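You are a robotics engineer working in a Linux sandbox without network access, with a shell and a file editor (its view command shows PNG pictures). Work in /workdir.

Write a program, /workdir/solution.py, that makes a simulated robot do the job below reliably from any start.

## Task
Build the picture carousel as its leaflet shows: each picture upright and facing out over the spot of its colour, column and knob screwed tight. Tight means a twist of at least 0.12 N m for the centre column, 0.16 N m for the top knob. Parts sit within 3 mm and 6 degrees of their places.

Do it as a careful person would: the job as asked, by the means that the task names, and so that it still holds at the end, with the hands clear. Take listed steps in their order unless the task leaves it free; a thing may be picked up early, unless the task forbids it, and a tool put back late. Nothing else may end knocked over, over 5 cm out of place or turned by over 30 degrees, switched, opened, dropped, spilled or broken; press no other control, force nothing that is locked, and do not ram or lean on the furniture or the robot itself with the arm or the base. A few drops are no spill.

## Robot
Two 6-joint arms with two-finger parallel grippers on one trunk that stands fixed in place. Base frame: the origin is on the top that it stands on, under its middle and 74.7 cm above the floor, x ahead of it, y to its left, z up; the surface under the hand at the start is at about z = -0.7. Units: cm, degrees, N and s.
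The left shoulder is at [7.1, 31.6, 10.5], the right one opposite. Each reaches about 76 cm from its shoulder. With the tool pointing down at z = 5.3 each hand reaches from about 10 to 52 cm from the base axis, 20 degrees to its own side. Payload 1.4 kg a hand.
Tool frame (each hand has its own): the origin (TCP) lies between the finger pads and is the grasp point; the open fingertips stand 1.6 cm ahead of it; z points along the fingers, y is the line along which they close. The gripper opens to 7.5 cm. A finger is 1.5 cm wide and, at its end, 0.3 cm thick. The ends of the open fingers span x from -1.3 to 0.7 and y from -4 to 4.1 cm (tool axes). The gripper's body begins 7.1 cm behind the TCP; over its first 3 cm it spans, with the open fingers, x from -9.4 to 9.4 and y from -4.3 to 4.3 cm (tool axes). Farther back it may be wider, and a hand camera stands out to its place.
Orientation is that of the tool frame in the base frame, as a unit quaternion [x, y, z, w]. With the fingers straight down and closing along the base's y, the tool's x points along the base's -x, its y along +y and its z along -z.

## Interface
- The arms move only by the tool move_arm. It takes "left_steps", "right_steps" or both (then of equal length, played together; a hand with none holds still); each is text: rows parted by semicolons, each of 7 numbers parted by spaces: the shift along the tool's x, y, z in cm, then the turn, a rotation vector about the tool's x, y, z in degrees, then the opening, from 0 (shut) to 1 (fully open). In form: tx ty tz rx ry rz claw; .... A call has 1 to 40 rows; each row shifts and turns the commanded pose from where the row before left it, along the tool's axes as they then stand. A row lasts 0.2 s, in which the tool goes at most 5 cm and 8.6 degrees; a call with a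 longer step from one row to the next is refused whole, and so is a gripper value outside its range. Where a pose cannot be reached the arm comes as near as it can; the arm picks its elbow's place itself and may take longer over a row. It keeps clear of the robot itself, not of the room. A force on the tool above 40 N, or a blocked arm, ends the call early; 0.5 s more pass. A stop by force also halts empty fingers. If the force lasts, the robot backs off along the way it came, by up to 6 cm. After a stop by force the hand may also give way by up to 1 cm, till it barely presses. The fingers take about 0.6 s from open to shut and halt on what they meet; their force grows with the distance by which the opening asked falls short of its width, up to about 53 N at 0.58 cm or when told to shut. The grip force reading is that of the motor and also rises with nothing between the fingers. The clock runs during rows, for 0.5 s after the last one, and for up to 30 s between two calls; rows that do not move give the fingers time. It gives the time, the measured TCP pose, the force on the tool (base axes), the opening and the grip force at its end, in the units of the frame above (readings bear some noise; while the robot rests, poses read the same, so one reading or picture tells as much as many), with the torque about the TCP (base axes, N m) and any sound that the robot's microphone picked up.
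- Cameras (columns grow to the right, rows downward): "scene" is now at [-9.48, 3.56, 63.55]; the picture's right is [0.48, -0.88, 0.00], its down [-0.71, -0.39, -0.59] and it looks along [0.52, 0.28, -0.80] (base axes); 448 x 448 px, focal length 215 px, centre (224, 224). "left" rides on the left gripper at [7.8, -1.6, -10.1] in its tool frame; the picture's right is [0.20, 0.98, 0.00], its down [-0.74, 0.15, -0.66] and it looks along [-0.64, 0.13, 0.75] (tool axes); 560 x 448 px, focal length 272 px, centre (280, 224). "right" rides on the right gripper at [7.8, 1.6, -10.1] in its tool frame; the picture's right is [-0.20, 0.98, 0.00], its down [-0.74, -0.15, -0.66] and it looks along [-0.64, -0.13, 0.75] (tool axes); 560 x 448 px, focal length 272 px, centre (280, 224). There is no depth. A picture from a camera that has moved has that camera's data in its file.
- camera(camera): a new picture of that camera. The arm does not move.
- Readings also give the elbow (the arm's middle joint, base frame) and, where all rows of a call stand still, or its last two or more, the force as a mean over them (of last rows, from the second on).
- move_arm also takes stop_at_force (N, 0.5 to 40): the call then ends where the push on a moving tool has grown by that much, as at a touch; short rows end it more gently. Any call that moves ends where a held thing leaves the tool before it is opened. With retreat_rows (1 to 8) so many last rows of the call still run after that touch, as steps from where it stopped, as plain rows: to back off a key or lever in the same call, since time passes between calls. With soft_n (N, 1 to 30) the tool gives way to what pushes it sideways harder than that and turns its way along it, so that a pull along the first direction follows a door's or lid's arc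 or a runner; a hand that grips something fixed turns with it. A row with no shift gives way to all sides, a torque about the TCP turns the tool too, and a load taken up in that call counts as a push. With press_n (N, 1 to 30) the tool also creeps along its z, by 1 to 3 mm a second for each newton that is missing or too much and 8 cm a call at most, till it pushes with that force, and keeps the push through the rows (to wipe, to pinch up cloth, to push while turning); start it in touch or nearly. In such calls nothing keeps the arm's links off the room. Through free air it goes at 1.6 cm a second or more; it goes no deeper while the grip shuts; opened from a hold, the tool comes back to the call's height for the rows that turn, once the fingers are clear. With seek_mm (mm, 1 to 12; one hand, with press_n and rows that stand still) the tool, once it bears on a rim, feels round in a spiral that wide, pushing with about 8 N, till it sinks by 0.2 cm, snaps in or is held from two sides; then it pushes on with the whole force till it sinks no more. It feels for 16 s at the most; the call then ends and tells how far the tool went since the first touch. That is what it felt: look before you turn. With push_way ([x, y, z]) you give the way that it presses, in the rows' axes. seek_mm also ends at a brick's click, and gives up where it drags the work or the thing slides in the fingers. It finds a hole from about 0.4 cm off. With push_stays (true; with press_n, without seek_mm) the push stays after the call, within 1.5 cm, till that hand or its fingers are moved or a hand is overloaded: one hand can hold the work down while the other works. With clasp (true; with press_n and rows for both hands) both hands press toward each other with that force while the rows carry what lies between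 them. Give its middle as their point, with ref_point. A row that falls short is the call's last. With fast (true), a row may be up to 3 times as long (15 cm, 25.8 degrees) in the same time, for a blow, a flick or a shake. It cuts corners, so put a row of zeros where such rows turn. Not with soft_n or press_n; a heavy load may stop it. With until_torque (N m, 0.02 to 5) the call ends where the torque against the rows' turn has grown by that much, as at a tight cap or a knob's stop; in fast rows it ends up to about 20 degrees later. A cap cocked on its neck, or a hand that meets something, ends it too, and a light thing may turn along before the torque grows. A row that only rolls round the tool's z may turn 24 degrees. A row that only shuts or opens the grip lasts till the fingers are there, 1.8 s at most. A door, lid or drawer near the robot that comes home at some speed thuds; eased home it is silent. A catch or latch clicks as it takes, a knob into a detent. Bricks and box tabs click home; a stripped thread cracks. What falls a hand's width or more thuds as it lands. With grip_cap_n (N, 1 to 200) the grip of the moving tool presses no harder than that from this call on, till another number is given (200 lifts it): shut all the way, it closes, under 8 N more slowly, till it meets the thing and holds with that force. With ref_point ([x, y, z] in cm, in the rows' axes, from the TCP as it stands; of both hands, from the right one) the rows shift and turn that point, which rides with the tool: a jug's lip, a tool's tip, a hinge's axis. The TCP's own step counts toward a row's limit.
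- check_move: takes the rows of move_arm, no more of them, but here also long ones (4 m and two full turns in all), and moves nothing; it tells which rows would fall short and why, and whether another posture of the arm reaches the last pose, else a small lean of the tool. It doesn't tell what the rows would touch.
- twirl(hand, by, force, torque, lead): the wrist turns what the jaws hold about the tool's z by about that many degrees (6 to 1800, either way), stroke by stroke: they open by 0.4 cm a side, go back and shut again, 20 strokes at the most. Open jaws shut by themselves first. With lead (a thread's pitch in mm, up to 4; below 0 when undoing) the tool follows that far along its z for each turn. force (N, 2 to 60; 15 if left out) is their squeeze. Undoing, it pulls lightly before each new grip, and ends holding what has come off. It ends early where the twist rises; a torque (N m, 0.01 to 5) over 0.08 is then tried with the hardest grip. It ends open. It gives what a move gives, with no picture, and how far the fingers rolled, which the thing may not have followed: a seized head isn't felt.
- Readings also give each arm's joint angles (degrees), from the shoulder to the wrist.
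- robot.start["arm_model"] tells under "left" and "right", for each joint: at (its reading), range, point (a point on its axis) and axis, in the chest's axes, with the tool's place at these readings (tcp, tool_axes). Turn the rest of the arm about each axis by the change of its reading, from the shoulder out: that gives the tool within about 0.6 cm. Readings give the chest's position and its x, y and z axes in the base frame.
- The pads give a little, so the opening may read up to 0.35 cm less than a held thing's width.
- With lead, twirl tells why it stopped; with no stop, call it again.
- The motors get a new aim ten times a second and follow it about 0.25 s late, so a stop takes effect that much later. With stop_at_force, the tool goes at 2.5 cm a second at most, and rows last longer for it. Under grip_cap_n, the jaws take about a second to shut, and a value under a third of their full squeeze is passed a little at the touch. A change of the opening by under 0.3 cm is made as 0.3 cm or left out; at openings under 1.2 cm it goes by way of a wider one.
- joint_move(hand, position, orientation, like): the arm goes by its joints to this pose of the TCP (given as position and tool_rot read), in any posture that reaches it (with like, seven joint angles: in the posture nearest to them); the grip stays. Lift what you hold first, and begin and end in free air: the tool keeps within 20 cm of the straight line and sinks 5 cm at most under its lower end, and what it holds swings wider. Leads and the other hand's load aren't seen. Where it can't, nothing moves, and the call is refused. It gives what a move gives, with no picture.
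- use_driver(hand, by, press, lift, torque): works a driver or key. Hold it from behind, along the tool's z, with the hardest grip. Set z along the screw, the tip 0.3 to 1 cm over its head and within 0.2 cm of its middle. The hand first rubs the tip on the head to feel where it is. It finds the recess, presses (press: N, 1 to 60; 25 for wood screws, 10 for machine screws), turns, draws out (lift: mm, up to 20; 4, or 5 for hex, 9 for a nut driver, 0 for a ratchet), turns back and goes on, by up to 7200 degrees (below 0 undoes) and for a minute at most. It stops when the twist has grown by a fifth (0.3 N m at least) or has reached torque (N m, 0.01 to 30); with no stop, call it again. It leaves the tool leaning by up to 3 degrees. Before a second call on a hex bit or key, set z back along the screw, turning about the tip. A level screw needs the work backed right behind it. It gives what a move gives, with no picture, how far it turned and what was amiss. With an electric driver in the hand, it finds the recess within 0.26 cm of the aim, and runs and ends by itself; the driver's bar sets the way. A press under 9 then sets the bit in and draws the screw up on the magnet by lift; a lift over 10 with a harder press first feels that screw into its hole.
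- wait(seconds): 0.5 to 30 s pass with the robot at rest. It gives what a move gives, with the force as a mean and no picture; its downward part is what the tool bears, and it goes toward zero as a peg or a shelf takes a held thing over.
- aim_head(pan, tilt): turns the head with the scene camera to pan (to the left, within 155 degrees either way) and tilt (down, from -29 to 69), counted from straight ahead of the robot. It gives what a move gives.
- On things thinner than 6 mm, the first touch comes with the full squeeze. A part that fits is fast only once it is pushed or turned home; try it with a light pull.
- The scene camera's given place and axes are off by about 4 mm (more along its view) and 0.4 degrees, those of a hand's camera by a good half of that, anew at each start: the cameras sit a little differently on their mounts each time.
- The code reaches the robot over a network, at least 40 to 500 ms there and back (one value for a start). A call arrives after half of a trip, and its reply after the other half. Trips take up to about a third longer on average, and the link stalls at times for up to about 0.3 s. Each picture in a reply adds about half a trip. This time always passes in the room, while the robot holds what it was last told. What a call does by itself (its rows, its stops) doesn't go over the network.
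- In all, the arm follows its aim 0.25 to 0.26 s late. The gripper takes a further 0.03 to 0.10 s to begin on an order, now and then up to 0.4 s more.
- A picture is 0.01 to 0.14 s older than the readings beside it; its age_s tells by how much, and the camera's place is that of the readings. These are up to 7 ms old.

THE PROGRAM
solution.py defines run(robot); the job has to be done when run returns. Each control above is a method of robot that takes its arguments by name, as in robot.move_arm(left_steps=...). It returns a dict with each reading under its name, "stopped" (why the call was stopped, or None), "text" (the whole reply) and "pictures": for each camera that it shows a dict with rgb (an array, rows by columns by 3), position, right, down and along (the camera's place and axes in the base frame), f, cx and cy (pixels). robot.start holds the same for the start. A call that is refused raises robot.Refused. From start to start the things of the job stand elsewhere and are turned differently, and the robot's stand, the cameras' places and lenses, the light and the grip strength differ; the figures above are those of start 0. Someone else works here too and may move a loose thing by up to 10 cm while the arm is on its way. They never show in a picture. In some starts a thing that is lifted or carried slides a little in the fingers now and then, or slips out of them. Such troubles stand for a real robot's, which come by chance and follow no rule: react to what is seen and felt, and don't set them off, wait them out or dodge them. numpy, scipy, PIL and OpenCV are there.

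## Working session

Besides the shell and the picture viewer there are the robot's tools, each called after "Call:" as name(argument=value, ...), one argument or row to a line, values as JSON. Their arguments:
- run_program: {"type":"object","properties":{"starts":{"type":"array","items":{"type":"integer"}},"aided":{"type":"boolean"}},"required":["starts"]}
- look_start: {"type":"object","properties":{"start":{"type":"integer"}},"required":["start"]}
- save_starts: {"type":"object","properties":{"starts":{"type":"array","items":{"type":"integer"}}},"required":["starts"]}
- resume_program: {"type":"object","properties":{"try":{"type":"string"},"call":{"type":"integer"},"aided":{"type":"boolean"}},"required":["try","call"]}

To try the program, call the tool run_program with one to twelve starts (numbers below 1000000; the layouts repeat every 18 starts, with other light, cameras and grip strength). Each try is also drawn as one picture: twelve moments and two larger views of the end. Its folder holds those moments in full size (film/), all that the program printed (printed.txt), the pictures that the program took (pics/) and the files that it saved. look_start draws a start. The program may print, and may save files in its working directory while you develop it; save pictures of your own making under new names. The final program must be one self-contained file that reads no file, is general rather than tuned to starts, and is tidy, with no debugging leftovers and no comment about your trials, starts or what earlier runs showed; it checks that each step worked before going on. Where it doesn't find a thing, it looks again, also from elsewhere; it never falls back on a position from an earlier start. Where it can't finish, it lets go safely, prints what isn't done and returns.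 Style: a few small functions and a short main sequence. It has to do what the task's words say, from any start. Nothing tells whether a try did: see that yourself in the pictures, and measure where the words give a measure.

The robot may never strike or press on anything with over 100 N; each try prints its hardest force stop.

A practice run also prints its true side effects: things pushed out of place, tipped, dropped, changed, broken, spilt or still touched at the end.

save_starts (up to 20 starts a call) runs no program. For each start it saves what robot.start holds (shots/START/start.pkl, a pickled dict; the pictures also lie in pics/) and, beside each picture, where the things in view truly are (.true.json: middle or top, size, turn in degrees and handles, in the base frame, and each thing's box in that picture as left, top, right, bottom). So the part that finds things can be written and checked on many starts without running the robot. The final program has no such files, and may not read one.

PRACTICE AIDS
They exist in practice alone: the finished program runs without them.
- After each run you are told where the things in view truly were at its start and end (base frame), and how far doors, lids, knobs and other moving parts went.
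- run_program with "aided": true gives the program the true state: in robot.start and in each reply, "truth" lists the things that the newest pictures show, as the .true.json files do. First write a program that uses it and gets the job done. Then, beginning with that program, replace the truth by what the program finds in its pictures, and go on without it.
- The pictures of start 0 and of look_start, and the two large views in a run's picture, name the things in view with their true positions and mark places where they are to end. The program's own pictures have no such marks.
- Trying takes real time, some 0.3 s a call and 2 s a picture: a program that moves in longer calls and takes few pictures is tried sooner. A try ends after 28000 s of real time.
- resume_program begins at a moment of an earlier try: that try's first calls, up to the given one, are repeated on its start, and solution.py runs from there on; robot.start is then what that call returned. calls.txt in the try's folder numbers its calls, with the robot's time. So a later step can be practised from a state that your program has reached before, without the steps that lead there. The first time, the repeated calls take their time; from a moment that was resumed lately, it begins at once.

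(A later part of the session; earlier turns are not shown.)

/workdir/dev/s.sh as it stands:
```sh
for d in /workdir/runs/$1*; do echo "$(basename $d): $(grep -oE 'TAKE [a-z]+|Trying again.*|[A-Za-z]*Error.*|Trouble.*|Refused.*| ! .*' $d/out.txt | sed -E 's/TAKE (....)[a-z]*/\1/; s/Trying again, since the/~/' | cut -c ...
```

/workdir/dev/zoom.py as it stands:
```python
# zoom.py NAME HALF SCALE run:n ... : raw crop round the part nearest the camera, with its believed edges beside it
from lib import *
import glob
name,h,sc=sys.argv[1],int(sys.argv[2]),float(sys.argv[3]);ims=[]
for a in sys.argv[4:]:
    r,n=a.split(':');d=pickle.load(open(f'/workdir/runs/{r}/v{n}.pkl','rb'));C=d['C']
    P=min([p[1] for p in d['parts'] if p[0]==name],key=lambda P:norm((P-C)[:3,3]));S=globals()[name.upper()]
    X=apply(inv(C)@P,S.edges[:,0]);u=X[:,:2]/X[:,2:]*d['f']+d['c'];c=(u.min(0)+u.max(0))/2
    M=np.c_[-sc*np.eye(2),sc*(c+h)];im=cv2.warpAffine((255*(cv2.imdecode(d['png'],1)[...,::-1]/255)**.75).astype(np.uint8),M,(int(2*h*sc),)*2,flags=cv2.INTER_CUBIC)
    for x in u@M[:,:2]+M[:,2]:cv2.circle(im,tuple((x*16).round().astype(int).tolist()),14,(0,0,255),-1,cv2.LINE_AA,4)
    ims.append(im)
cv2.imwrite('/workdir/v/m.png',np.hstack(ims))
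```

Call:
run_program(
  starts=[1,7,4,48,14,10],
  aided=true,
)

```text
start 1: the program ran to its end; ended at 907 s after 446 calls; force stops 0; side effects: none; picture: runs/026_start1/film.png
truly, at the start (base frame, cm): carousel foot middle [35.1, 10.1, 1.1], turned -65.0 degrees; nylon glide middle [44.6, -7.9, 0.6], turned 85.0 degrees; nylon glide middle [44.3, -11.5, 0.6], turned 85.0 degrees; turntable middle [30.6, 32.6, 1.9], turned -10.0 degrees; grooved post middle [47.9, 31.2, 5.4], turned -66.0 degrees; grooved post middle [47.3, 26.5, 5.4], turned -66.0 degrees; grooved post middle [46.8, 21.7, 5.4], turned -66.0 degrees; grooved post middle [52.6, 30.7, 5.4], turned -66.0 degrees; grooved post middle [52.1, 25.9, 5.4], turned -66.0 degrees; grooved post middle [51.6, 21.2, 5.4], turned -66.0 degrees; small red picture middle [29.3, -16.2, 4.4], turned -96.0 degrees; small yellow picture middle [24.2, -6.7, 4.4], turned -96.0 degrees; small green picture middle [36.5, -8.1, 4.4], turned -96.0 degrees; small blue picture middle [23.2, -15.5, 4.4], turned -96.0 degrees; small orange picture middle [35.5, -16.9, 4.4], turned -96.0 degrees; small purple picture middle [30.3, -7.4, 4.4], turned -96.0 degrees
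truly, at the end (base frame, cm): turntable middle [35.1, 10.1, 4.2], turned -154.0 degrees; grooved post middle [47.9, 31.2, 5.4], turned -66.0 degrees; grooved post middle [47.3, 26.5, 5.4], turned -66.0 degrees; grooved post middle [46.8, 21.7, 5.4], turned -66.0 degrees; grooved post middle [52.6, 30.7, 5.4], turned -66.0 degrees; grooved post middle [52.1, 25.9, 5.4], turned -66.0 degrees; grooved post middle [51.6, 21.2, 5.4], turned -66.0 degrees; small red picture middle [29.3, -16.2, 4.4], turned -96.0 degrees; small yellow picture middle [24.2, -6.7, 4.4], turned -96.0 degrees; small green picture middle [36.5, -8.1, 4.4], turned -96.0 degrees; small blue picture middle [23.2, -15.5, 4.4], turned -96.0 degrees; small orange picture middle [35.5, -16.9, 4.4], turned -96.0 degrees; small purple picture middle [30.3, -7.4, 4.4], turned -96.0 degrees; carousel roof middle [33.7, 52.8, 0.6], turned -18.0 degrees; centre column middle [35.1, 10.1, 10.7], turned 86.0 degrees; top knob middle [43.4, -16.7, 1.1], turned -96.0 degrees

start 7: the program ran to its end; ended at 326 s after 144 calls; force stops 0; side effects: pc table is still touched; picture: runs/026_start7/film.png
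truly, at the start (base frame, cm): carousel foot middle [23.2, -2.4, 1.0], turned 8.0 degrees; nylon glide middle [41.3, -10.5, 0.4], turned 81.0 degrees; nylon glide middle [40.7, -14.0, 0.4], turned 81.0 degrees; nylon glide middle [40.1, -17.6, 0.4], turned 81.0 degrees; turntable middle [24.8, 19.0, 1.7], turned 146.0 degrees; grooved post middle [44.7, 20.0, 5.3], turned -67.0 degrees; grooved post middle [44.2, 15.2, 5.3], turned -67.0 degrees; grooved post middle [43.6, 10.4, 5.3], turned -67.0 degrees; grooved post middle [49.5, 19.4, 5.3], turned -67.0 degrees; grooved post middle [49.0, 14.6, 5.3], turned -67.0 degrees; grooved post middle [48.4, 9.9, 5.3], turned -67.0 degrees; small red picture middle [26.1, -27.4, 4.2], turned -97.0 degrees; small yellow picture middle [20.9, -17.9, 4.2], turned -97.0 degrees; small green picture middle [33.2, -19.4, 4.2], turned -97.0 degrees; small blue picture middle [19.9, -26.7, 4.2], turned -97.0 degrees; small orange picture middle [32.2, -28.1, 4.2], turned -97.0 degrees
truly, at the end (base frame, cm): carousel foot middle [23.2, -2.4, 1.0], turned 8.0 degrees; nylon glide middle [27.1, -4.0, 1.2], turned 98.0 degrees; nylon glide middle [22.7, 1.7, 1.2], turned 127.0 degrees; turntable middle [21.6, -0.6, 15.1], turned 114.0 degrees; grooved post middle [44.7, 20.0, 5.3], turned -67.0 degrees; grooved post middle [44.2, 15.2, 5.3], turned -67.0 degrees; grooved post middle [43.6, 10.4, 5.3], turned -67.0 degrees; grooved post middle [48.4, 9.9, 5.3], turned -67.0 degrees; small green picture middle [33.2, -19.4, 4.2], turned -97.0 degrees; small orange picture middle [32.2, -28.1, 4.2], turned -97.0 degrees; small purple picture middle [27.1, -18.7, 4.2], turned -97.0 degrees; carousel roof middle [29.9, 39.8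, 0.4], turned 92.0 degrees; brass collar middle [39.4, -21.3, 0.3], turned 81.0 degrees; centre column middle [56.3, 25.3, 4.7], turned -69.0 degrees; top knob middle [38.7, -25.6, 0.9], turned -99.0 degrees; fittings tray middle [40.0, -18.2, 0.1], turned -99.0 degrees

start 4: the program ran to its end; ended at 310 s after 151 calls; force stops 0; side effects: pc table is still touched; picture: runs/026_start4/film.png
truly, at the start (base frame, cm): carousel foot middle [27.7, 29.6, 0.8], turned 92.0 degrees; turntable middle [19.8, 51.2, 1.5], turned -16.0 degrees; grooved post middle [44.3, 55.8, 5.1], turned -63.0 degrees; grooved post middle [44.1, 51.0, 5.1], turned -63.0 degrees; grooved post middle [43.8, 46.2, 5.1], turned -63.0 degrees; grooved post middle [49.1, 55.5, 5.1], turned -63.0 degrees; grooved post middle [48.9, 50.7, 5.1], turned -63.0 degrees; grooved post middle [48.6, 45.9, 5.1], turned -63.0 degrees; small red picture middle [28.6, 7.4, 4.0], turned -93.0 degrees; small yellow picture middle [22.9, 16.5, 4.0], turned -93.0 degrees; small green picture middle [35.2, 15.8, 4.0], turned -93.0 degrees; small blue picture middle [22.4, 7.7, 4.0], turned -93.0 degrees; small orange picture middle [34.8, 7.0, 4.0], turned -93.0 degrees; small purple picture middle [29.1, 16.1, 4.0], turned -93.0 degrees; carousel roof middle [14.7, 73.6, 0.2], turned -101.0 degrees; brass collar middle [42.8, 14.3, 0.1], turned 93.0 degrees
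truly, at the end (base frame, cm): carousel foot middle [27.7, 29.6, 0.8], turned 92.0 degrees; turntable middle [27.6, 29.7, 7.3], turned -74.0 degrees; grooved post middle [44.3, 55.8, 5.1], turned -63.0 degrees; grooved post middle [44.1, 51.0, 5.1], turned -63.0 degrees; grooved post middle [43.8, 46.2, 5.1], turned -63.0 degrees; grooved post middle [49.1, 55.5, 5.1], turned -63.0 degrees; grooved post middle [48.9, 50.7, 5.1], turned -63.0 degrees; small red picture middle [28.6, 7.4, 4.0], turned -93.0 degrees; small yellow picture middle [22.9, 16.5, 4.0], turned -93.0 degrees; small green picture middle [35.2, 15.8, 4.0], turned -93.0 degrees; small blue picture middle [22.4, 7.7, 4.0], turned -93.0 degrees; small orange picture middle [34.8, 7.0, 4.0], turned -93.0 degrees; small purple picture middle [29.1, 16.1, 4.0], turned -93.0 degrees; brass collar middle [42.8, 14.3, 0.1], turned 93.0 degrees; centre column middle [51.4, 61.1, 4.5], turned -95.0 degrees; top knob middle [43.0, 10.0, 0.7], turned -87.0 degrees

start 48: the program ran to its end; ended at 315 s after 169 calls; force stops 0; side effects: pc table is still touched; picture: runs/026_start48/film.png
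truly, at the start (base frame, cm): carousel foot middle [22.2, 39.3, 1.2], turned 130.0 degrees; turntable middle [11.0, 60.6, 2.0], turned 73.0 degrees; grooved post middle [37.9, 64.3, 5.5], turned -57.0 degrees; grooved post middle [38.2, 59.5, 5.5], turned -57.0 degrees; grooved post middle [38.5, 54.7, 5.5], turned -57.0 degrees; grooved post middle [43.0, 59.8, 5.5], turned -57.0 degrees; grooved post middle [43.3, 55.0, 5.5], turned -57.0 degrees; small red picture middle [27.8, 14.4, 4.5], turned -87.0 degrees; small yellow picture middle [21.0, 22.8, 4.5], turned -87.0 degrees; small green picture middle [33.4, 23.6, 4.5], turned -87.0 degrees; small blue picture middle [21.6, 14.0, 4.5], turned -87.0 degrees; small orange picture middle [33.9, 14.8, 4.5], turned -87.0 degrees; small purple picture middle [27.2, 23.2, 4.5], turned -87.0 degrees; carousel roof middle [28.4, 84.5, 0.7], turned -170.0 degrees; centre column middle [34.1, 72.0, 4.9], turned -52.0 degrees; top knob middle [41.4, 17.8, 1.2], turned -88.0 degrees
truly, at the end (base frame, cm): turntable middle [22.3, 39.3, 5.7], turned 27.0 degrees; grooved post middle [43.3, 55.0, 5.5], turned -57.0 degrees; small red picture middle [27.8, 14.4, 4.5], turned -87.0 degrees; small yellow picture middle [21.0, 22.8, 4.5], turned -87.0 degrees; small green picture middle [33.4, 23.6, 4.5], turned -87.0 degrees; small blue picture middle [21.6, 14.0, 4.5], turned -87.0 degrees; small orange picture middle [33.9, 14.8, 4.5], turned -87.0 degrees; small purple picture middle [27.2, 23.2, 4.5], turned -87.0 degrees; carousel roof middle [28.4, 84.5, 0.7], turned -170.0 degrees; centre column middle [34.1, 72.0, 4.9], turned -52.0 degrees; top knob middle [41.4, 17.8, 1.2], turned -88.0 degrees; fittings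 tray middle [41.1, 25.3, 0.4], turned -88.0 degrees; carousel leaflet middle [57.8, 45.8, 13.0], turned -86.0 degrees; red wedge middle [27.0, 2.3, 1.3], turned 3.0 degrees; red wedge middle [38.0, 2.9, 1.3], turned 3.0 degrees; long oak bar middle [32.8, -3.4, 0.7], turned 3.0 degrees

start 14: the program ran to its end; ended at 922 s after 494 calls; force stops 0; side effects: pc column is still touched; picture: runs/026_start14/film.png
truly, at the start (base frame, cm): carousel foot middle [22.2, -20.5, 1.1], turned -7.0 degrees; nylon glide middle [47.1, -31.0, 0.6], turned 86.0 degrees; nylon glide middle [46.8, -34.6, 0.6], turned 86.0 degrees; nylon glide middle [46.5, -38.2, 0.6], turned 86.0 degrees; turntable middle [22.1, -0.3, 1.9], turned -90.0 degrees; grooved post middle [42.0, 6.1, 5.4], turned -55.0 degrees; grooved post middle [42.3, 1.4, 5.4], turned -55.0 degrees; grooved post middle [42.7, -3.4, 5.4], turned -55.0 degrees; grooved post middle [46.7, 6.5, 5.4], turned -55.0 degrees; grooved post middle [47.1, 1.7, 5.4], turned -55.0 degrees; grooved post middle [47.5, -3.0, 5.4], turned -55.0 degrees; small red picture middle [32.9, -44.0, 4.3], turned -85.0 degrees; small yellow picture middle [26.0, -35.7, 4.3], turned -85.0 degrees; small green picture middle [38.3, -34.7, 4.3], turned -85.0 degrees; small orange picture middle [39.0, -43.5, 4.3], turned -85.0 degrees; small purple picture middle [32.1, -35.2, 4.3], turned -85.0 degrees
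truly, at the end (base frame, cm): turntable middle [22.2, -20.6, 4.1], turned -130.0 degrees; small red picture middle [32.9, -44.0, 4.3], turned -85.0 degrees; small yellow picture middle [26.0, -35.7, 4.3], turned -85.0 degrees; small green picture middle [38.3, -34.7, 4.3], turned -85.0 degrees; small blue picture middle [26.7, -44.5, 4.3], turned -85.0 degrees; small orange picture middle [39.0, -43.5, 4.3], turned -85.0 degrees; small purple picture middle [32.1, -35.2, 4.3], turned -85.0 degrees; carousel roof middle [21.2, 20.1, 0.5], turned -96.0 degrees; centre column middle [22.3, -20.5, 11.9], turned -119.0 degrees; top knob middle [46.0, -46.3, 1.0], turned -94.0 degrees; fittings tray middle [46.5, -38.8, 0.2], turned -94.0 degrees; red wedge middle [32.3, -56.1, 1.1], turned 5.0 degrees; carousel leaflet middle [63.2, -17.0, 12.9], turned -85.0 degrees; red wedge middle [43.3, -55.3, 1.1], turned 5.0 degrees

start 10: the program ran to its end; ended at 264 s after 133 calls; force stops 0; side effects: none; picture: runs/026_start10/film.png
truly, at the start (base frame, cm): carousel foot middle [19.8, -3.1, 0.8], turned -66.0 degrees; nylon glide middle [45.4, -14.7, 0.3], turned 86.0 degrees; nylon glide middle [45.1, -18.3, 0.3], turned 86.0 degrees; nylon glide middle [44.9, -21.9, 0.3], turned 86.0 degrees; turntable middle [29.0, 19.2, 1.6], turned 13.0 degrees; grooved post middle [44.7, 22.1, 5.1], turned -60.0 degrees; grooved post middle [44.6, 17.3, 5.1], turned -60.0 degrees; grooved post middle [44.6, 12.5, 5.1], turned -60.0 degrees; grooved post middle [49.5, 22.0, 5.1], turned -60.0 degrees; grooved post middle [49.4, 17.2, 5.1], turned -60.0 degrees; grooved post middle [49.4, 12.4, 5.1], turned -60.0 degrees; small red picture middle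 [31.2, -27.0, 4.0], turned -90.0 degrees; small yellow picture middle [25.1, -18.2, 4.0], turned -90.0 degrees; small green picture middle [37.5, -18.3, 4.0], turned -90.0 degrees; small blue picture middle [25.0, -27.0, 4.0], turned -90.0 degrees; small orange picture middle [37.4, -27.1, 4.0], turned -90.0 degrees
truly, at the end (base frame, cm): carousel foot middle [19.8, -3.1, 0.8], turned -66.0 degrees; nylon glide middle [23.6, -1.4, 1.1], turned 108.0 degrees; nylon glide middle [16.4, -0.7, 1.1], turned 143.0 degrees; nylon glide middle [47.1, -19.8, 0.3], turned 85.0 degrees; turntable middle [29.0, 19.2, 1.6], turned 13.0 degrees; grooved post middle [44.7, 22.1, 5.1], turned -60.0 degrees; grooved post middle [44.6, 17.3, 5.1], turned -60.0 degrees; grooved post middle [44.6, 12.5, 5.1], turned -60.0 degrees; grooved post middle [49.5, 22.0, 5.1], turned -60.0 degrees; grooved post middle [49.4, 17.2, 5.1], turned -60.0 degrees; grooved post middle [49.4, 12.4, 5.1], turned -60.0 degrees; small red picture middle [31.2, -27.0, 4.0], turned -90.0 degrees; small yellow picture middle [25.1, -18.2, 4.0], turned -90.0 degrees; small green picture middle [37.5, -18.3, 4.0], turned -90.0 degrees; small blue picture middle [25.0, -27.0, 4.0], turned -90.0 degrees; small orange picture middle [37.4, -27.1, 4.0], turned -90.0 degrees
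```

```bash
cd /workdir; sh dev/s.sh 026; cat runs/026_start1/out.txt | cut -c1-260 | grep -v '^$' | tail -c 7500
```

```text
026_start1: 3 glid turn colu post ~ left hand could not be lined up. post ~ left hand could not be lined up. post ~ left hand could not be lined up. post Trouble: the left hand could not be lined up 
026_start10: 3 glid ~ glide is not in the fingers. glid ~ glide is not where it was. glid ~ glide is not where it was. glid Trouble: the glide is not where it was 
026_start14: 3 glid turn colu 3 ~ column does not go in. Trouble: the column does not go in 
026_start4: 3 glid turn 3 ~ foot is not where it should be. Trouble: the foot is not where it should be 
026_start48: 3 glid turn 3 ~ foot is not where it should be. Trouble: the foot is not where it should be 
026_start7: 3 glid turn ! move_arm stops so far: 1 ! move_arm stopped in row 26 (right hand): the arm was blocked (arm near the robot's body); the commanded pos 3  ! move_arm stops so far: 1 ! joint_move stops so far: 1 3  ! move_arm stops so far: 1 ! move_arm right hand out of reach, approached as far as the arm can: row 24 (row 24: the arm would meet the  ! move_arm stops so far: 1~ right arm was stopped. 2  ! move_arm stops so far: 1 ! move_arm stops so far: 1Refused: it found no way there; nothing moved 
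6 fingers 0.69 , turntable 0.80 , roof 0.91 , post rack 0.61 (-.2 -.1 .2 -.1 -.2 -.1)
  #7 fingers 0.82 , roof 0.84 
  #8 fingers 0.78 , foot 0.80 (-.0 .1 -.3 .3 .2 .0), turntable 0.84 , post rack 0.67 , tray 0.64 
  #9 fingers 0.81 , turntable 0.85 , roof 0.79 , post rack 0.69 
  #10 fingers 0.73 , picture rack 0.77 (.1 .4 -.0 1.8 -1.4 -2.5), turntable 0.78 , foot 0.93 , tray 0.77 (-.2 -.1 .2 -.1 -.1 -.0)
  #11 fingers 0.73 , picture rack 0.76 , tray 0.78 
  #12 fingers 0.81 , foot 0.87 , turntable 0.85 , post rack 0.63 (-.2 -.3 .2 .1 .0 -.1)
  #13 fingers 0.72 , picture rack 0.77 , post rack 0.60 (-.1 -.4 .2 .1 .0 -.2), tray 0.68 (-.2 -.1 .2 -.1 -.1 -.0)
  #14 fingers 0.69 , turntable 0.83 (.2 -.1 -.3 -.4 -.1 .1), roof 0.80 , post rack 0.67 
  #15 fingers 0.84 , foot 0.87 , turntable 0.75 , roof 0.71 , post rack 0.60 (-.1 -.2 .1 -.0 -.2 .0)
  #16 fingers 0.84 , picture rack 0.77 , foot 0.91 , roof 0.82 (-.2 .5 -.2 -.1 .0 .0), post rack 0.62 , tray 0.80 
SAVE cal call 40 t 88.5
TAKE glide t=88.5 call=40 left pitch 15 [41, 59, 39, 68, 89, 5]
  #17 tray 0.65 (.2 .3 -.2 -.1 -.1 .0), glide 0.87  m7.1 m1.6 m0.5
  #18 tray 0.67 , glide 0.88  m1.3 m1.7 m0.9 m1.6 m1.1
  #19 tray 0.67 , glide 0.83  m0.7
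  #20 tray 0.66 , glide 0.75  pad 0.91 (-.19 -.11) gap 1.25
  #21 glide 0.63 
  #22 foot 0.79 (-.2 .2 .1 .2 .2 -.1), glide 0.81  ERR (.05 .03 -.15) z 5.05 tilt 3 0 m2.9 m2.8 m1.4 m0.8 m0.3
  #23 foot 0.78 , glide 0.60  ERR (.03 .03 -.18) z 3.25 tilt 1 0 m0.7
   hover (.12 -.19 1.12) (-1 -2 3) F 1 dip (.04 -.04 -.17) (0 -1 3) F 2 shake (.08 -.06 -.27) (0 -1 3) F 1
  #24 foot 0.68 , glide 0.84 (-.1 .0 -.3 -.4 -1.3 .0) ERR (-.04 .09 -.01) z 1.25 tilt 0 0
SAVE c74 call 74 t 152.0
TAKE glide t=152.0 call=74 right pitch 15 [30, 34, 83, 46, 91, 8]
  #25 tray 0.55 (-.2 2.6 -.0 .1 -.4 -.8), glide 0.72  m13.6 m0.9 m1.7 m1.5 m0.9
  #26 tray 0.62 , glide 0.93  m0.9
  #27 tray 0.71 (.1 .2 .2 .4 -.3 -.1), glide 0.00 NO  pad 0.58 (-.14 .08) gap 1.25
  #28 glide 0.52 (-.1 -.0 -.2 -1.5 2.4 .0)
  #29 foot 0.77 (-.1 -.3 -.2 -.3 .5 -.3), glide 0.72  ERR (-.13 -.05 -.01) z 4.95 tilt 6 0 m6.9 m0.5
  #30 foot 0.76 , glide 0.36  ERR (-.08 -.06 .05) z 3.15 tilt 3 0 m1.5 m3.1 m2.5 m0.7
  #31 foot 0.76 , glide 0.40  ERR (-.09 -.05 .04) z 3.35 tilt 2 0 m0.6
   hover (.21 .08 1.42) (1 -1 1) F 0 dip (-.09 -.03 -.23) (-0 1 1) F 5 shake (-.05 -.05 -.23) (-0 1 1) F 5
  #32 foot 0.68 , glide 0.95 (-.1 -.0 -.3 .5 -1.1 -.1) ERR (-.06 -.05 .01) z 1.25 tilt 0 0
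SAVE c103 call 103 t 208.9
TAKE glide t=208.9 call=103 right pitch 10 [29, 37, 77, 53, 91, 8]
  #33 tray 0.60 , glide 0.70  m3.1 m1.3 m0.8
  #34 tray 0.64 , glide 0.80  m0.7
  #35 tray 0.62 , glide 0.00 NO  pad 0.76 (.08 .12) gap 1.25
  #36 glide 0.73 
  #37 foot 0.80 , glide 0.72  ERR (-.08 -.11 .04) z 5.55 tilt 4 0 m6.7 m4.0 m0.8
  #38 foot 0.77 , glide 0.37  ERR (-.10 -.06 .10) z 2.95 tilt 1 0 m0.7
   hover (.10 .09 1.09) (0 -1 -1) F 2 dip (-.21 -.02 -.36) (-0 1 -1) F 3 shake (-.19 -.01 -.34) (-0 1 -1) F 3
  #39 foot 0.72 , glide 0.90  ERR (-.01 -.01 .04) z 1.25 tilt 0 0
SAVE c125 call 125 t 244.4
TAKE turntable t=244.4 call=125 left pitch 10 [-7, 0, 127, 45, 88, -2]
  #40 turntable 0.83 (.0 -.3 -.0 -.3 .4 -.3) m3.1 m1.7 m1.1 m1.0 m0.8
  #41 turntable 0.81  m1.4 m1.1 m0.7
  #42 turntable 0.80  m0.7
  #43 turntable 0.74  pad 2.67 (-.20 .08) gap 2.71
  #44 turntable 0.75 
  #45 foot 0.00 NO , turntable 0.75 
  #46 foot 0.71 , turntable 0.65  ERR (-.00 .07 -.00) z 5.25 tilt 4 0 m7.3 m5.4 m1.3 m0.8 m1.4
  #47 foot 0.00 NO , turntable 0.75 
  #48 foot 0.77 , turntable 0.67  ERR (.03 .05 -.02) z 3.65 tilt 1 0 m2.5 m0.7
  #49 foot 0.00 NO , turntable 0.74 
  #50 foot 0.76 , turntable 0.67  ERR (.01 .04 -.02) z 3.65 tilt 1 0 m0.6
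   hover (.09 -.02 .68) (1 -1 -2) F -2 dip (-.06 -.03 -.58) (0 1 -2) F 1 shake (-.00 -.01 -.59) (0 1 -2) F 2
  #51 foot 0.00 NO , turntable 0.76  MOVED brass collar (.0 2.8 .0) -1 tilt 0
  #52 foot 0.87 , turntable 0.68  ERR (-.06 .02 .01) z 2.35 tilt 0 0
   press (-.00 -.09 -.63) (0 1 -2) F 6
  #53 foot 0.79 , turntable 0.80  ERR (.00 .10 -.04) z 2.35 tilt 0 0
SAVE c165 call 165 t 318.9
TAKE column t=318.9 call=165 left pitch 10 [-13, 50, 46, 75, 92, 20]
  #54 column 0.79 (-.1 -.1 -.2 -.2 .1 .7) m4.3 m6.3 m0.9 m1.5 m1.2
  #55 column 0.81  m0.9
  #56 column 0.74  pad 5.64 (-.34 .13) gap 2.12
  #57 column 0.75 
  #58 turntable 0.80 , column 0.62 
  #59 turntable 0.75 , column 0.59  m2.4 m2.6 m1.2 m0.9 m1.1
  #60 turntable 0.79 , column 0.60 
  #61 turntable 0.74 , column 0.54  m1.5 m0.8
  #62 turntable 0.81 , column 0.58 
  #63 turntable 0.75 , column 0.59  m0.4
   hover (.03 .05 .63) (1 -1 1) F 1 dip (.01 -.08 -.38) (0 -0 1) F 4 shake (-.03 -.07 -.38) (0 -0 1) F 4
  #64 turntable 0.78 , column 0.53 
  #65 turntable 0.73 , column 0.52 
   press (.01 -.05 -.36) (0 -0 1) F 5 s15/3/6:0.08 MOVED turntable (.1 -.1 .0) -15 tilt 0 s25/26/25:0.05 MOVED turntable (.0 .1 .0) -27 tilt 0 s25/26/24:0.03 MOVED turntable (.0 .0 .0) -58 tilt 0 s25/26/22:0.03 MOVED turntable (-.1 .0 .0) -66 tilt 0 s25/26/23:
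  #66 turntable 0.70 (-.0 .1 .0 .1 -.3 16.4)
SAVE c277 call 277 t 559.1
TAKE post t=559.1 call=277 left pitch 15 [4, 29, 76, 64, 95, 27]
  #67 post rack 0.69 (.1 .3 .2 .2 -.3 .8), post 0.76  m6.6 m4.9 m2.5 m1.6 m3.0
  #68 post rack 0.70 , post 0.79  m3.5 m2.9 m3.0 m2.7 m2.3
  #69 post rack 0.71 , post 0.80 (.0 -.2 .2 -.0 .0 .4) m2.3 m2.2 m2.2 m2.1 m2.1
  #70 post rack 0.68 , post 0.78 (.0 -.2 .2 -.0 .0 .2) m2.0 m2.9 m3.0 m2.9 m2.9
  #71 post rack 0.69 , post 0.79 (.0 -.2 .2 -.0 .0 .1) m3.1 m3.1 m3.0 m3.1 m2.1
  #72 post rack 0.69 , post 0.79  m2.2 m2.1 m2.1 m2.1 m2.2Trying again, since the left hand could not be lined up.
  #73 picture rack 0.74 , turntable 0.64 , roof 0.73 , post rack 0.61 (-.2 -.0 .3 -.1 -.1 -.7), tray 0.73 (-.6 .2 .8 .0 -.1 .3)
TAKE post t=648.9 call=321 left pitch 15 [4, 29, 75, 64, 95, 27]
  #74 post rack 0.70 , post 0.83 (.0 -.2 .2 -.0 -.0 -.4) m4.2 m1.7 m1.4 m2.4 m2.2
  #75 post rack 0.69 , post 0.80  m3.1 m2.7 m2.7 m2.8 m2.7
  #76 post rack 0.71 , post 0.76  m2.9 m2.9 m2.8 m2.9 m2.9
  #77 post rack 0.71 , post 0.77  m2.8 m2.8 m2.7 m2.6 m2.6
  #78 post rack 0.69 , post 0.76  m2.9 m2.7 m2.8 m4.2 m4.1
  #79 post rack 0.71 , post 0.79  m3.8 m3.9 m3.8 m3.8 m3.7Trying again, since the left hand could not be lined up.
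  #80 picture rack 0.74 , turntable 0.64 , roof 0.73 , post rack 0.61 (-.4 -.1 .4 -.1 -.1 -.7), tray 0.73 (-.7 .1 .8 .0 -.1 .0)
TAKE post t=740.7 call=365 left pitch 15 [4, 29, 75, 65, 95, 27]
  #81 post rack 0.73 , post 0.74  m1.4 m2.9 m2.1 m3.0 m4.2
  #82 post rack 0.72 , post 0.78  m3.2 m3.1 m2.8 m2.6 m2.6
  #83 post rack 0.71 , post 0.78  m2.7 m2.6 m2.7 m2.6 m2.7
  #84 post rack 0.71 , post 0.79  m2.8 m2.8 m2.7 m2.8 m2.8
  #85 post rack 0.70 , post 0.79  m2.8 m3.0 m3.1 m3.1 m3.1
  #86 post rack 0.70 , post 0.79  m3.1 m3.2 m3.2 m3.3 m3.1Trying again, since the left hand could not be lined up.
  #87 picture rack 0.74 , turntable 0.65 , roof 0.73 , post rack 0.61 (-.4 -.2 .3 -.1 -.0 -.9), tray 0.73 (-.6 .1 .8 .0 -.1 -.0)
TAKE post t=830.5 call=409 left pitch 15 [4, 29, 74, 65, 95, 27]
  #88 post rack 0.69 (.1 -.3 .1 -.1 -.1 .7), post 0.79  m7.8 m5.0 m4.6 m4.0 m3.9
  #89 post rack 0.70 , post 0.76  m3.9 m3.8 m4.0 m1.9 m2.6
  #90 post rack 0.71 , post 0.79  m2.8 m2.9 m2.8 m3.2 m3.2
  #91 post rack 0.69 , post 0.78  m3.1 m3.0 m2.9 m3.0 m2.8
  #92 post rack 0.70 , post 0.77  m3.0 m3.0 m3.0 m3.1 m3.1
  #93 post rack 0.71 , post 0.78  m3.1 m3.0 m2.9 m2.9 m2.7<run_path>.Trouble: the left hand could not be lined up
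```

```bash
cd /workdir; ls runs/026_start1 | grep -v '^[ov][0-9]' ; sed -n 290,296p runs/026_start1/calls.txt | cut -c1-400; grep -E 's25' runs/026_start1/out.txt | sed -E 's/ MOVED turntable \([^)]*\)//g; s/tilt 0//g'; for s in 4 48 7; do echo == $s; grep -A100 'TAKE turnt' runs/026_start$s/out.txt | cut -c1-220 | grep -v '^$' | head -22; done
```

```text
c103.pkl
c125.pkl
c165.pkl
c277.pkl
c74.pkl
cal.pkl
calls.txt
film
film.png
out.txt
pics
printed.txt
solution.py
tb.txt
290 588.0 s move_arm
291 588.3 s camera
292 591.2 s move_arm
293 593.4 s move_arm
294 595.5 s move_arm
295 597.8 s move_arm
296 599.9 s move_arm
   press (.01 -.05 -.36) (0 -0 1) F 5 s15/3/6:0.08 -15  s25/26/25:0.05 -27  s25/26/24:0.03 -58  s25/26/22:0.03 -66  s25/26/23:0.06 -106  s25/26/22:0.07 -105  s25/26/23:0.07 -94  s25/26/23:0.08 -106  s25/26/23:0.08 -106  s25/26/23:0.06 -105  s25/26/23:0.04 -108  s25/26/24:0.05 -113  s25/26/24:0.07 -65  s25/26/23:0.06 -109  s25/26/23:0.29
== 4
TAKE turntable t=225.7 call=114 left pitch 10 [-60, 0, 126, 42, 89, 4]
  #38 turntable 0.76 (.3 -.1 .1 -.2 -.1 -.1) m4.5 m1.4 m0.8
  #39 turntable 0.77  m1.1
  #40 turntable 0.63  pad 2.66 (.01 -.02) gap 2.69
  #41 turntable 0.64 
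  #42 foot 0.00 NO , turntable 0.65 Trying again, since the foot is not where it should be.
  #43 picture rack 0.71 , roof 0.65 (-.2 -.1 .1 -.0 .0 -.3), post rack 0.66 , foot 0.89 , tray 0.73 (-.3 -.3 .5 -.1 -.1 .1), column 0.74 (-.2 -.3 .3 -.0 .0 -3.3)
  #44 foot 0.00 NO , turntable 0.66 Trying again, since the foot is not where it should be.
  #45 picture rack 0.71 , roof 0.65 , post rack 0.66 , foot 0.89 , tray 0.73 (-.3 -.1 .4 -.0 -.1 -.1), column 0.66 (-.2 -.1 .2 -.0 .0 .5)
  #46 foot 0.00 NO , turntable 0.65 Trying again, since the foot is not where it should be.
  #47 picture rack 0.71 , roof 0.65 , post rack 0.66 , foot 0.89 (.0 .1 -.2 .0 -.0 -.1), tray 0.75 (-.4 -.1 .5 -.0 -.1 -.0), column 0.70 (-.2 -.2 .3 -.0 -.0 .4)
  #48 foot 0.00 NO , turntable 0.67 <run_path>.Trouble: the foot is not where it should be
== 48
TAKE turntable t=207.2 call=113 left pitch 10 [-80, 11, 113, 46, 92, -7]
  #36 turntable 0.80 (.1 -.3 -.0 -.5 -.0 -.1) m4.0 m0.5
  #37 turntable 0.79  m0.3
  #38 turntable 0.69  pad 2.73 (.16 -.09) gap 2.7
  #39 turntable 0.72 
  #40 foot 0.68 , turntable 0.70  ERR (.15 .10 .01) z 5.85 tilt 10 0 m3.6 m1.7 m1.6 m0.2
  #41 foot 0.00 NO , turntable 0.71 Trying again, since the foot is not where it should be.
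  #42 picture rack 0.62 (-.1 -.1 .3 .1 -.1 -.1), roof 0.66 (.3 .4 -.4 .0 -.0 -.1), post rack 0.69 , foot 0.88 (.1 .3 -.5 -.0 .0 .6), tray 0.75 (-.5 -.4 .7 -.1 -.1 -1.1), column 0.63 (5.7 5.1 -5.8 .0 -.0 -1.1)
  #43 foot 0.68 , turntable 0.70  ERR (.15 .08 -.05) z 5.85 tilt 10 0 m2.3 m1.2 m1.1 m1.0 m1.1
  #44 foot 0.00 NO , turntable 0.73 Trying again, since the foot is not where it should be.
  #45 picture rack 0.63 , roof 0.67 (.4 .5 -.5 .0 -.0 .1), post rack 0.70 , foot 0.89 (.1 .4 -.5 -.0 .0 .2), tray 0.74 (-.4 -.2 .6 -.0 -.1 -.1), column 0.77 (10.8 12.4 -12.7 .0 .0 2.1)
  #46 foot 0.71 , turntable 0.71  ERR (.20 .09 -.02) z 5.75 tilt 10 0 m4.8 m2.9 m2.4 m0.8 m1.0
  #47 foot 0.00 NO , turntable 0.72 Trying again, since the foot is not where it should be.
  #48 picture rack 0.62 , roof 0.65 (.3 .5 -.4 .0 -.0 .1), post rack 0.71 , foot 0.89 (.2 .4 -.6 -.0 .0 .2), tray 0.75 (-.5 -.2 .6 -.0 -.1 -.1), column 0.84 (5.1 5.2 -5.8 .0 .0 3.4)
  #49 foot 0.68 , turntable 0.63 (-.1 -.1 -.0 -1.7 .9 .9) ERR (.13 .04 -.03) z 5.65 tilt 8 0 m4.1 m1.8 m1.0 m0.8
  #50 foot 0.00 NO , turntable 0.71 <run_path>.Trouble: the foot is not where it should be
== 7
TAKE turntable t=232.7 call=118 left pitch 10 [33, -13, 136, 42, 90, 1]
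  #40 turntable 0.83  m1.2 m0.7
  #41 turntable 0.83  m0.7
  #42 turntable 0.73  pad 2.59 (-.29 .03) gap 2.7
  #43 turntable 0.74 
   ! move_arm stops so far: 1
   ! move_arm stopped in row 26 (right hand): the arm was blocked (arm near the robot's body); the commanded pose is now the measured oneTrying again, since the right arm was stopped.
   ! move_arm stops so far: 1
   ! move_arm stops so far: 1
   ! move_arm stops so far: 1
   ! joint_move stops so far: 1
   ! move_arm stops so far: 1
   ! move_arm stops so far: 1
  #44 picture rack 0.72 , roof 0.73 (-.0 -.3 .3 .0 -.0 .1), post rack 0.55 (-.3 -.1 .4 -.1 -.1 -1.2), foot 0.89 , tray 0.83 (-.2 -.0 .4 -.0 -.1 .3), column 0.69 (2.5 1.9 -2.7 .0 .0 -2.2)
   ! move_arm stops so far: 1
   ! move_arm right hand out of reach, approached as far as the arm can: row 24 (row 24: the arm would meet the robot's body; short by 0.5 cm and 1.0 degrees)
   ! move_arm stops so far: 1Trying again, since the right arm was stopped.
   ! move_arm stops so far: 1
   ! move_arm stops so far: 1
   ! move_arm stops so far: 1Refused: it found no way there; nothing moved
```

```bash
cd /workdir; echo == 14; grep -A100 'TAKE colu' runs/026_start14/out.txt | cut -c1-200 | grep -v '^$' | head -36; echo == 10; grep -v '^$' runs/026_start10/out.txt | cut -c1-200 | tail -22
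```

```text
== 14
TAKE column t=259.2 call=148 left pitch 30 [15, 9, 112, 27, 80, -17]
  #50 column 0.63 (-.4 .2 -.1 -.0 .5 2.4) m3.8 m1.1 m0.4
  #51 column 0.62 (-.2 .0 -.1 -.1 .3 2.9) m1.4 m0.4
  #52 column 0.63 (.1 -.1 -.0 -.2 .1 3.3) m1.4
  #53 column 0.57  pad 5.54 (-.43 .16) gap 2.24
  #54 column 0.53 (.1 -.1 -.0 -.1 -.7 1.5)
  #55 turntable 0.77 , column 0.46  ERR (.02 .10 -.05) z 7.45 tilt 2 0 m5.4 m2.9 m0.9 m1.6 m0.6
  #56 turntable 0.77 , column 0.45  ERR (-.02 .02 -.02) z 5.85 tilt 1 0 m0.9
   hover (.13 -.02 1.37) (-1 -1 5) F 1 dip (.00 .05 -.04) (0 0 6) F 1 shake (.06 .00 -.05) (0 0 6) F 4
  #57 turntable 0.76 , column 0.46  ERR (-.08 .01 -.07) z 4.55 tilt 1 0 m1.2 m2.0 m0.7 m1.2 m1.5
  #58 turntable 0.75 , column 0.47  ERR (-.04 -.05 -.09) z 5.75 tilt 1 0 m2.7 m1.4 m0.5
  #59 turntable 0.77 , column 0.45  ERR (-.05 -.03 -.03) z 5.25 tilt 0 0 m0.5
   hover (.06 -.02 .76) (-0 -0 5) F 0 dip (-.07 .00 .14) (0 1 5) F -1 shake (-.09 -.00 -.02) (0 1 5) F 0
  #60 turntable 0.75 , column 0.44  ERR (.00 -.03 -.05) z 4.45 tilt 1 0 m1.9 m1.1 m1.7 m0.6
  #61 turntable 0.79 , column 0.46  ERR (-.06 .02 -.00) z 5.15 tilt 1 0 m0.8
   hover (.09 -.02 .69) (-0 0 7) F 1 dip (-.13 .31 .11) (1 1 7) F 2 shake (-.34 .33 .03) (1 1 7) F -1
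  #62 turntable 0.76 , column 0.43  ERR (.00 -.04 -.05) z 4.55 tilt 2 0 m3.1 m4.4 m0.3
  #63 turntable 0.76 , column 0.46  ERR (-.05 -.03 -.04) z 5.85 tilt 1 0 m0.3
   hover (.04 -.06 1.35) (-1 -1 5) F 2 dip (-.30 .29 .05) (1 0 5) F 2 shake (-.36 .20 .07) (0 0 5) F 2
  #64 turntable 0.75 , column 0.45  ERR (-.09 .02 -.05) z 4.55 tilt 1 0 m4.2 m1.6 m0.3
  #65 turntable 0.76 , column 0.44  ERR (-.07 -.01 -.02) z 5.55 tilt 1 0 m0.5
   hover (.08 -.05 1.08) (-0 -0 3) F 2 dip (-.26 .27 .37) (0 0 3) F 1 shake (-.36 .29 -.01) (1 1 3) F 2
  #66 turntable 0.76 , column 0.48  ERR (-.07 -.01 -.05) z 4.55 tilt 1 0 m5.4 m1.0 m1.9 m1.7 m0.9
  #67 turntable 0.75 , column 0.47  ERR (-.08 .08 .02) z 6.15 tilt 2 0 m2.4 m1.5 m2.5 m1.7 m1.5
  #68 turntable 0.77 , column 0.45  ERR (-.01 .03 -.02) z 5.45 tilt 0 0 m2.8 m0.8
  #69 turntable 0.76 (-.1 .1 -.2 .3 .2 .1), column 0.45  ERR (.07 -.12 .19) z 5.75 tilt 0 0 m0.2
   hover (.06 -.07 1.48) (-1 -1 3) F 3 dip (-.07 -.01 .25) (-0 0 3) F -2 shake (-.22 .06 .22) (0 0 3) F 0
  #70 turntable 0.76 , column 0.46  ERR (-.02 -.01 -.06) z 4.55 tilt 1 0 m4.2 m1.2 m1.0 m2.3 m1.3
  #71 turntable 0.78 , column 0.44  ERR (-.03 -.05 -.04) z 4.95 tilt 1 0 m2.9 m1.1 m2.7 m1.6 m3.1
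  #72 turntable 0.78 , column 0.43  ERR (-.06 .05 -.03) z 5.55 tilt 1 0 m1.8 m0.9 m1.9 m1.3 m0.5
  #73 turntable 0.76 , column 0.48  ERR (-.04 -.01 -.00) z 5.85 tilt 1 0 m0.5
   hover (.09 -.03 1.39) (-1 -1 4) F 2 dip (-.03 -.06 1.24) (-1 -1 4) F 2 shake (-.30 .10 .29) (0 0 4) F 0Trying again, since the column does not go in.
  #74 picture rack 0.70 (-.1 .2 .3 -.0 .1 -.5), turntable 0.67 (-.2 -.1 -.1 -.0 .1 -.7), roof 0.80 , post rack 0.46 (-.3 .0 .4 .1 -.0 .1), tray 0.74 (-.6 .3 .7 -.0 -.1 .1)
  #75 turntable 0.75 , column 0.47  ERR (.03 .03 -.02) z 6.15 tilt 1 0 m10.4 m4.4 m0.9 m0.8
  #76 turntable 0.77 , column 0.49  ERR (-.05 .02 -.06) z 6.05 tilt 1 0 m0.7
   hover (.04 -.00 1.53) (-1 -2 5) F 2 dip (-.02 .06 -.00) (0 -0 5) F 3 shake (-.01 .01 -.00) (0 -0 5) F 4
== 10
  #25 tray 0.69 , glide 0.85  m2.6 m1.0 m1.5 m0.8 m0.6
  #26 tray 0.68 , glide 0.87  m0.8
  #27 tray 0.62 , glide 0.00 NO  pad 0.87 (-.30 -.04) gap 1.24
  #28 glide 0.71 
  #29 foot 0.72 , glide 0.72  ERR (.00 -.12 .03) z 4.85 tilt 6 0 m3.7 m0.8 m0.6
  #30 foot 0.73 , glide 0.63  ERR (-.05 -.07 .09) z 2.65 tilt 1 0 m0.4
   hover (.18 .06 .78) (0 -2 -1) F 2 dip (-.15 .00 -.44) (-0 0 -1) F 4 shake (-.16 .01 -.44) (-0 0 -2) F 4
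  #31 foot 0.67 , glide 0.91 (-.1 -.0 -.2 .3 -1.6 .0) ERR (-.03 .01 -.00) z 1.25 tilt 0 0
SAVE c94 call 94 t 184.6
TAKE glide t=184.6 call=94 right pitch 10 [12, 30, 90, 50, 90, 3]
  #32 tray 0.76 , glide 0.86  m2.8 m1.0 m1.9 m1.2 m0.9
  #33 tray 0.75 , glide 0.83  m0.3
  #34 tray 0.57 , glide 0.08 NO  pad 0.96 (-.10 -.06) gap 0.0Trying again, since the glide is not in the fingers.
  #35 picture rack 0.73 , turntable 0.75 , roof 0.72 (-.2 -.2 .3 .0 -.0 .1), post rack 0.55 , foot 0.91 , tray 0.69 (-.3 .0 .5 -.1 -.1 .6), column 0.66 (1.4 .4 -1.3 -.0 .0 1.8)
TAKE glide t=219.3 call=113 right pitch 10 [12, 30, 90, 50, 90, 3]
  #36 tray 0.64 , glide 0.06 NO Trying again, since the glide is not where it was.
  #37 picture rack 0.74 , turntable 0.75 , roof 0.72 (-.2 -.2 .3 .0 -.0 .0), post rack 0.55 , foot 0.92 , tray 0.70 (-.3 .1 .4 -.0 -.1 .7), column 0.67 (1.3 .3 -1.2 -.0 .0 1.0)
TAKE glide t=238.3 call=122 right pitch 10 [12, 30, 91, 50, 90, 2]
  #38 tray 0.63 , glide 0.05 NO Trying again, since the glide is not where it was.
  #39 picture rack 0.74 , turntable 0.75 , roof 0.72 (-.1 -.2 .3 .0 -.0 .1), post rack 0.55 , foot 0.91 , tray 0.69 (-.3 .1 .3 -.0 -.1 .8), column 0.66 (1.5 .3 -1.4 -.0 .0 .7)
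TAKE glide t=257.7 call=131 right pitch 10 [12, 30, 91, 49, 90, 3]
  #40 tray 0.65 , glide 0.07 NO <run_path>.Trouble: the glide is not where it was
```

```bash
cd /workdir; grep -A300 'TAKE colu' runs/026_start14/out.txt | grep -A1 hover | grep -v '^--' | sed -E 's/hover \([^)]*\) \([^)]*\) F -?[0-9]+//; s/turntable.*ERR/ERR/' | paste - - | cut -c1-170 | tail -21; cd dev; python3 zoom.py column 110 2.5 026_start14:56 026_start14:57 026_start1:64
```

```text
    dip (-.02 .06 -.00) (0 -0 5) F 3 shake (-.01 .01 -.00) (0 -0 5) F 4	  #77 ERR (.01 -.03 -.07) z 4.55 tilt 1 0 m0.9 m0.7 m1.9 m0.9 m0.7
    dip (-.05 .02 .53) (-0 -0 5) F 0 shake (-.41 .40 .04) (1 0 5) F -3	  #80 ERR (-.05 -.02 -.06) z 4.55 tilt 1 0 m5.6 m1.8 m1.8 m5.0 m2.0
    dip (-.08 .17 .59) (0 -1 7) F 1 shake (-.07 .28 .06) (1 -0 7) F 0	  #82 ERR (-.00 -.02 -.03) z 4.55 tilt 1 0 m2.4 m1.7 m1.5 m2.9 m1.2
    dip (-.03 .06 .51) (-0 -1 9) F 2 shake (-.24 .25 .36) (0 -0 9) F -1	  #85 ERR (-.02 -.01 -.01) z 4.85 tilt 1 0 m3.5 m1.7 m1.3 m3.7 m0.8
    dip (.00 .05 -.08) (-0 0 1) F -1 shake (.02 .07 -.06) (-0 0 1) F -1	  #87 ERR (-.03 .03 -.01) z 4.45 tilt 0 0 m1.8 m2.4 m0.9 m1.0 m0.8
    dip (.06 -.05 .37) (-0 -0 -0) F 0 shake (-.08 .14 .22) (0 0 -0) F 2	  #90 ERR (-.03 .01 -.06) z 4.55 tilt 1 0 m3.7 m0.3
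    dip (-.22 .24 .08) (0 0 -0) F -2 shake (-.26 .27 .03) (1 0 -0) F 1Trying again, since the column does not go in.	
    dip (-.14 .24 .02) (-0 0 -3) F 2 shake (-.13 .22 -.01) (0 0 -3) F 0	  #96 ERR (-.06 -.04 .05) z 4.55 tilt 1 0 m4.5 m1.7 m0.6
    dip (-.16 .13 -.04) (0 1 -3) F 2 shake (-.15 .12 -.02) (0 0 -3) F 0	  #99 ERR (.01 -.02 -.05) z 4.55 tilt 1 0 m2.5 m2.2 m3.2 m1.5 m1.1
    dip (-.21 .12 .51) (-0 0 -2) F 1 shake (-.28 .32 .07) (1 1 -2) F 2	  #102 ERR (.02 -.04 -.04) z 4.55 tilt 1 0 m2.6 m1.5 m1.1 m1.6 m0.8
    dip (-.03 .10 .05) (0 1 -3) F 0 shake (.01 .10 .07) (0 0 -2) F 3	  #104 ERR (-.06 -.01 -.05) z 4.55 tilt 1 0 m2.3 m3.5 m1.5 m0.7
    dip (-.19 .14 .62) (-1 -0 -3) F 1 shake (-.26 .48 .04) (0 0 -3) F 0	  #106 ERR (-.06 .02 -.02) z 4.65 tilt 1 0 m6.2 m1.5 m1.3 m1.1 m3.1
    dip (-.23 .13 .03) (-0 1 -4) F 5 shake (-.21 .11 .04) (-0 1 -4) F 4	  #110 ERR (.03 -.03 -.06) z 4.55 tilt 1 0 m3.7 m1.1 m3.1 m1.6 m0.3
    dip (-.29 .21 -.02) (0 1 -3) F 1 shake (-.26 .15 -.03) (0 1 -3) F 0Trying again, since the column does not go in.	
    dip (-.11 .27 -.04) (0 -0 3) F 1 shake (-.17 .19 -.04) (0 -0 3) F 2	  #116 ERR (-.03 .00 -.05) z 5.05 tilt 0 0 m2.5 m0.8
    dip (-.29 .07 -.11) (-0 -0 4) F 2 shake (-.29 .07 -.09) (-0 -0 4) F 3	  #118 ERR (-.08 .01 -.07) z 4.55 tilt 0 0 m2.7 m0.9 m0.6
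    dip (-.21 .06 .22) (-0 -0 -3) F 1 shake (-.32 .13 .01) (0 -0 -3) F 2	  #121 ERR (-.00 .06 -.01) z 4.75 tilt 0 0 m1.3 m1.0 m0.5
    dip (-.02 .13 -.04) (0 -0 -3) F 2 shake (.02 .11 -.01) (0 -0 -2) F 0	  #123 ERR (-.05 .03 -.06) z 4.55 tilt 1 0 m2.6 m1.3 m4.0 m0.5
    dip (-.15 .20 .01) (-0 0 -3) F 4 shake (-.15 .19 .02) (-0 0 -3) F 0	  #125 ERR (-.02 -.04 -.04) z 4.65 tilt 1 0 m3.9 m1.5 m0.9 m0.7
    dip (-.26 .31 -.01) (0 0 -4) F 4 shake (-.23 .32 -.02) (0 0 -4) F 2	  #127 ERR (-.04 .01 -.01) z 4.65 tilt 1 0 m4.4 m3.3 m1.9 m5.1 m2.3
    dip (-.17 .24 -.03) (0 0 -3) F 1 shake (-.15 .21 -.05) (0 0 -3) F 0<run_path>.Trouble: the column does not go in	
```

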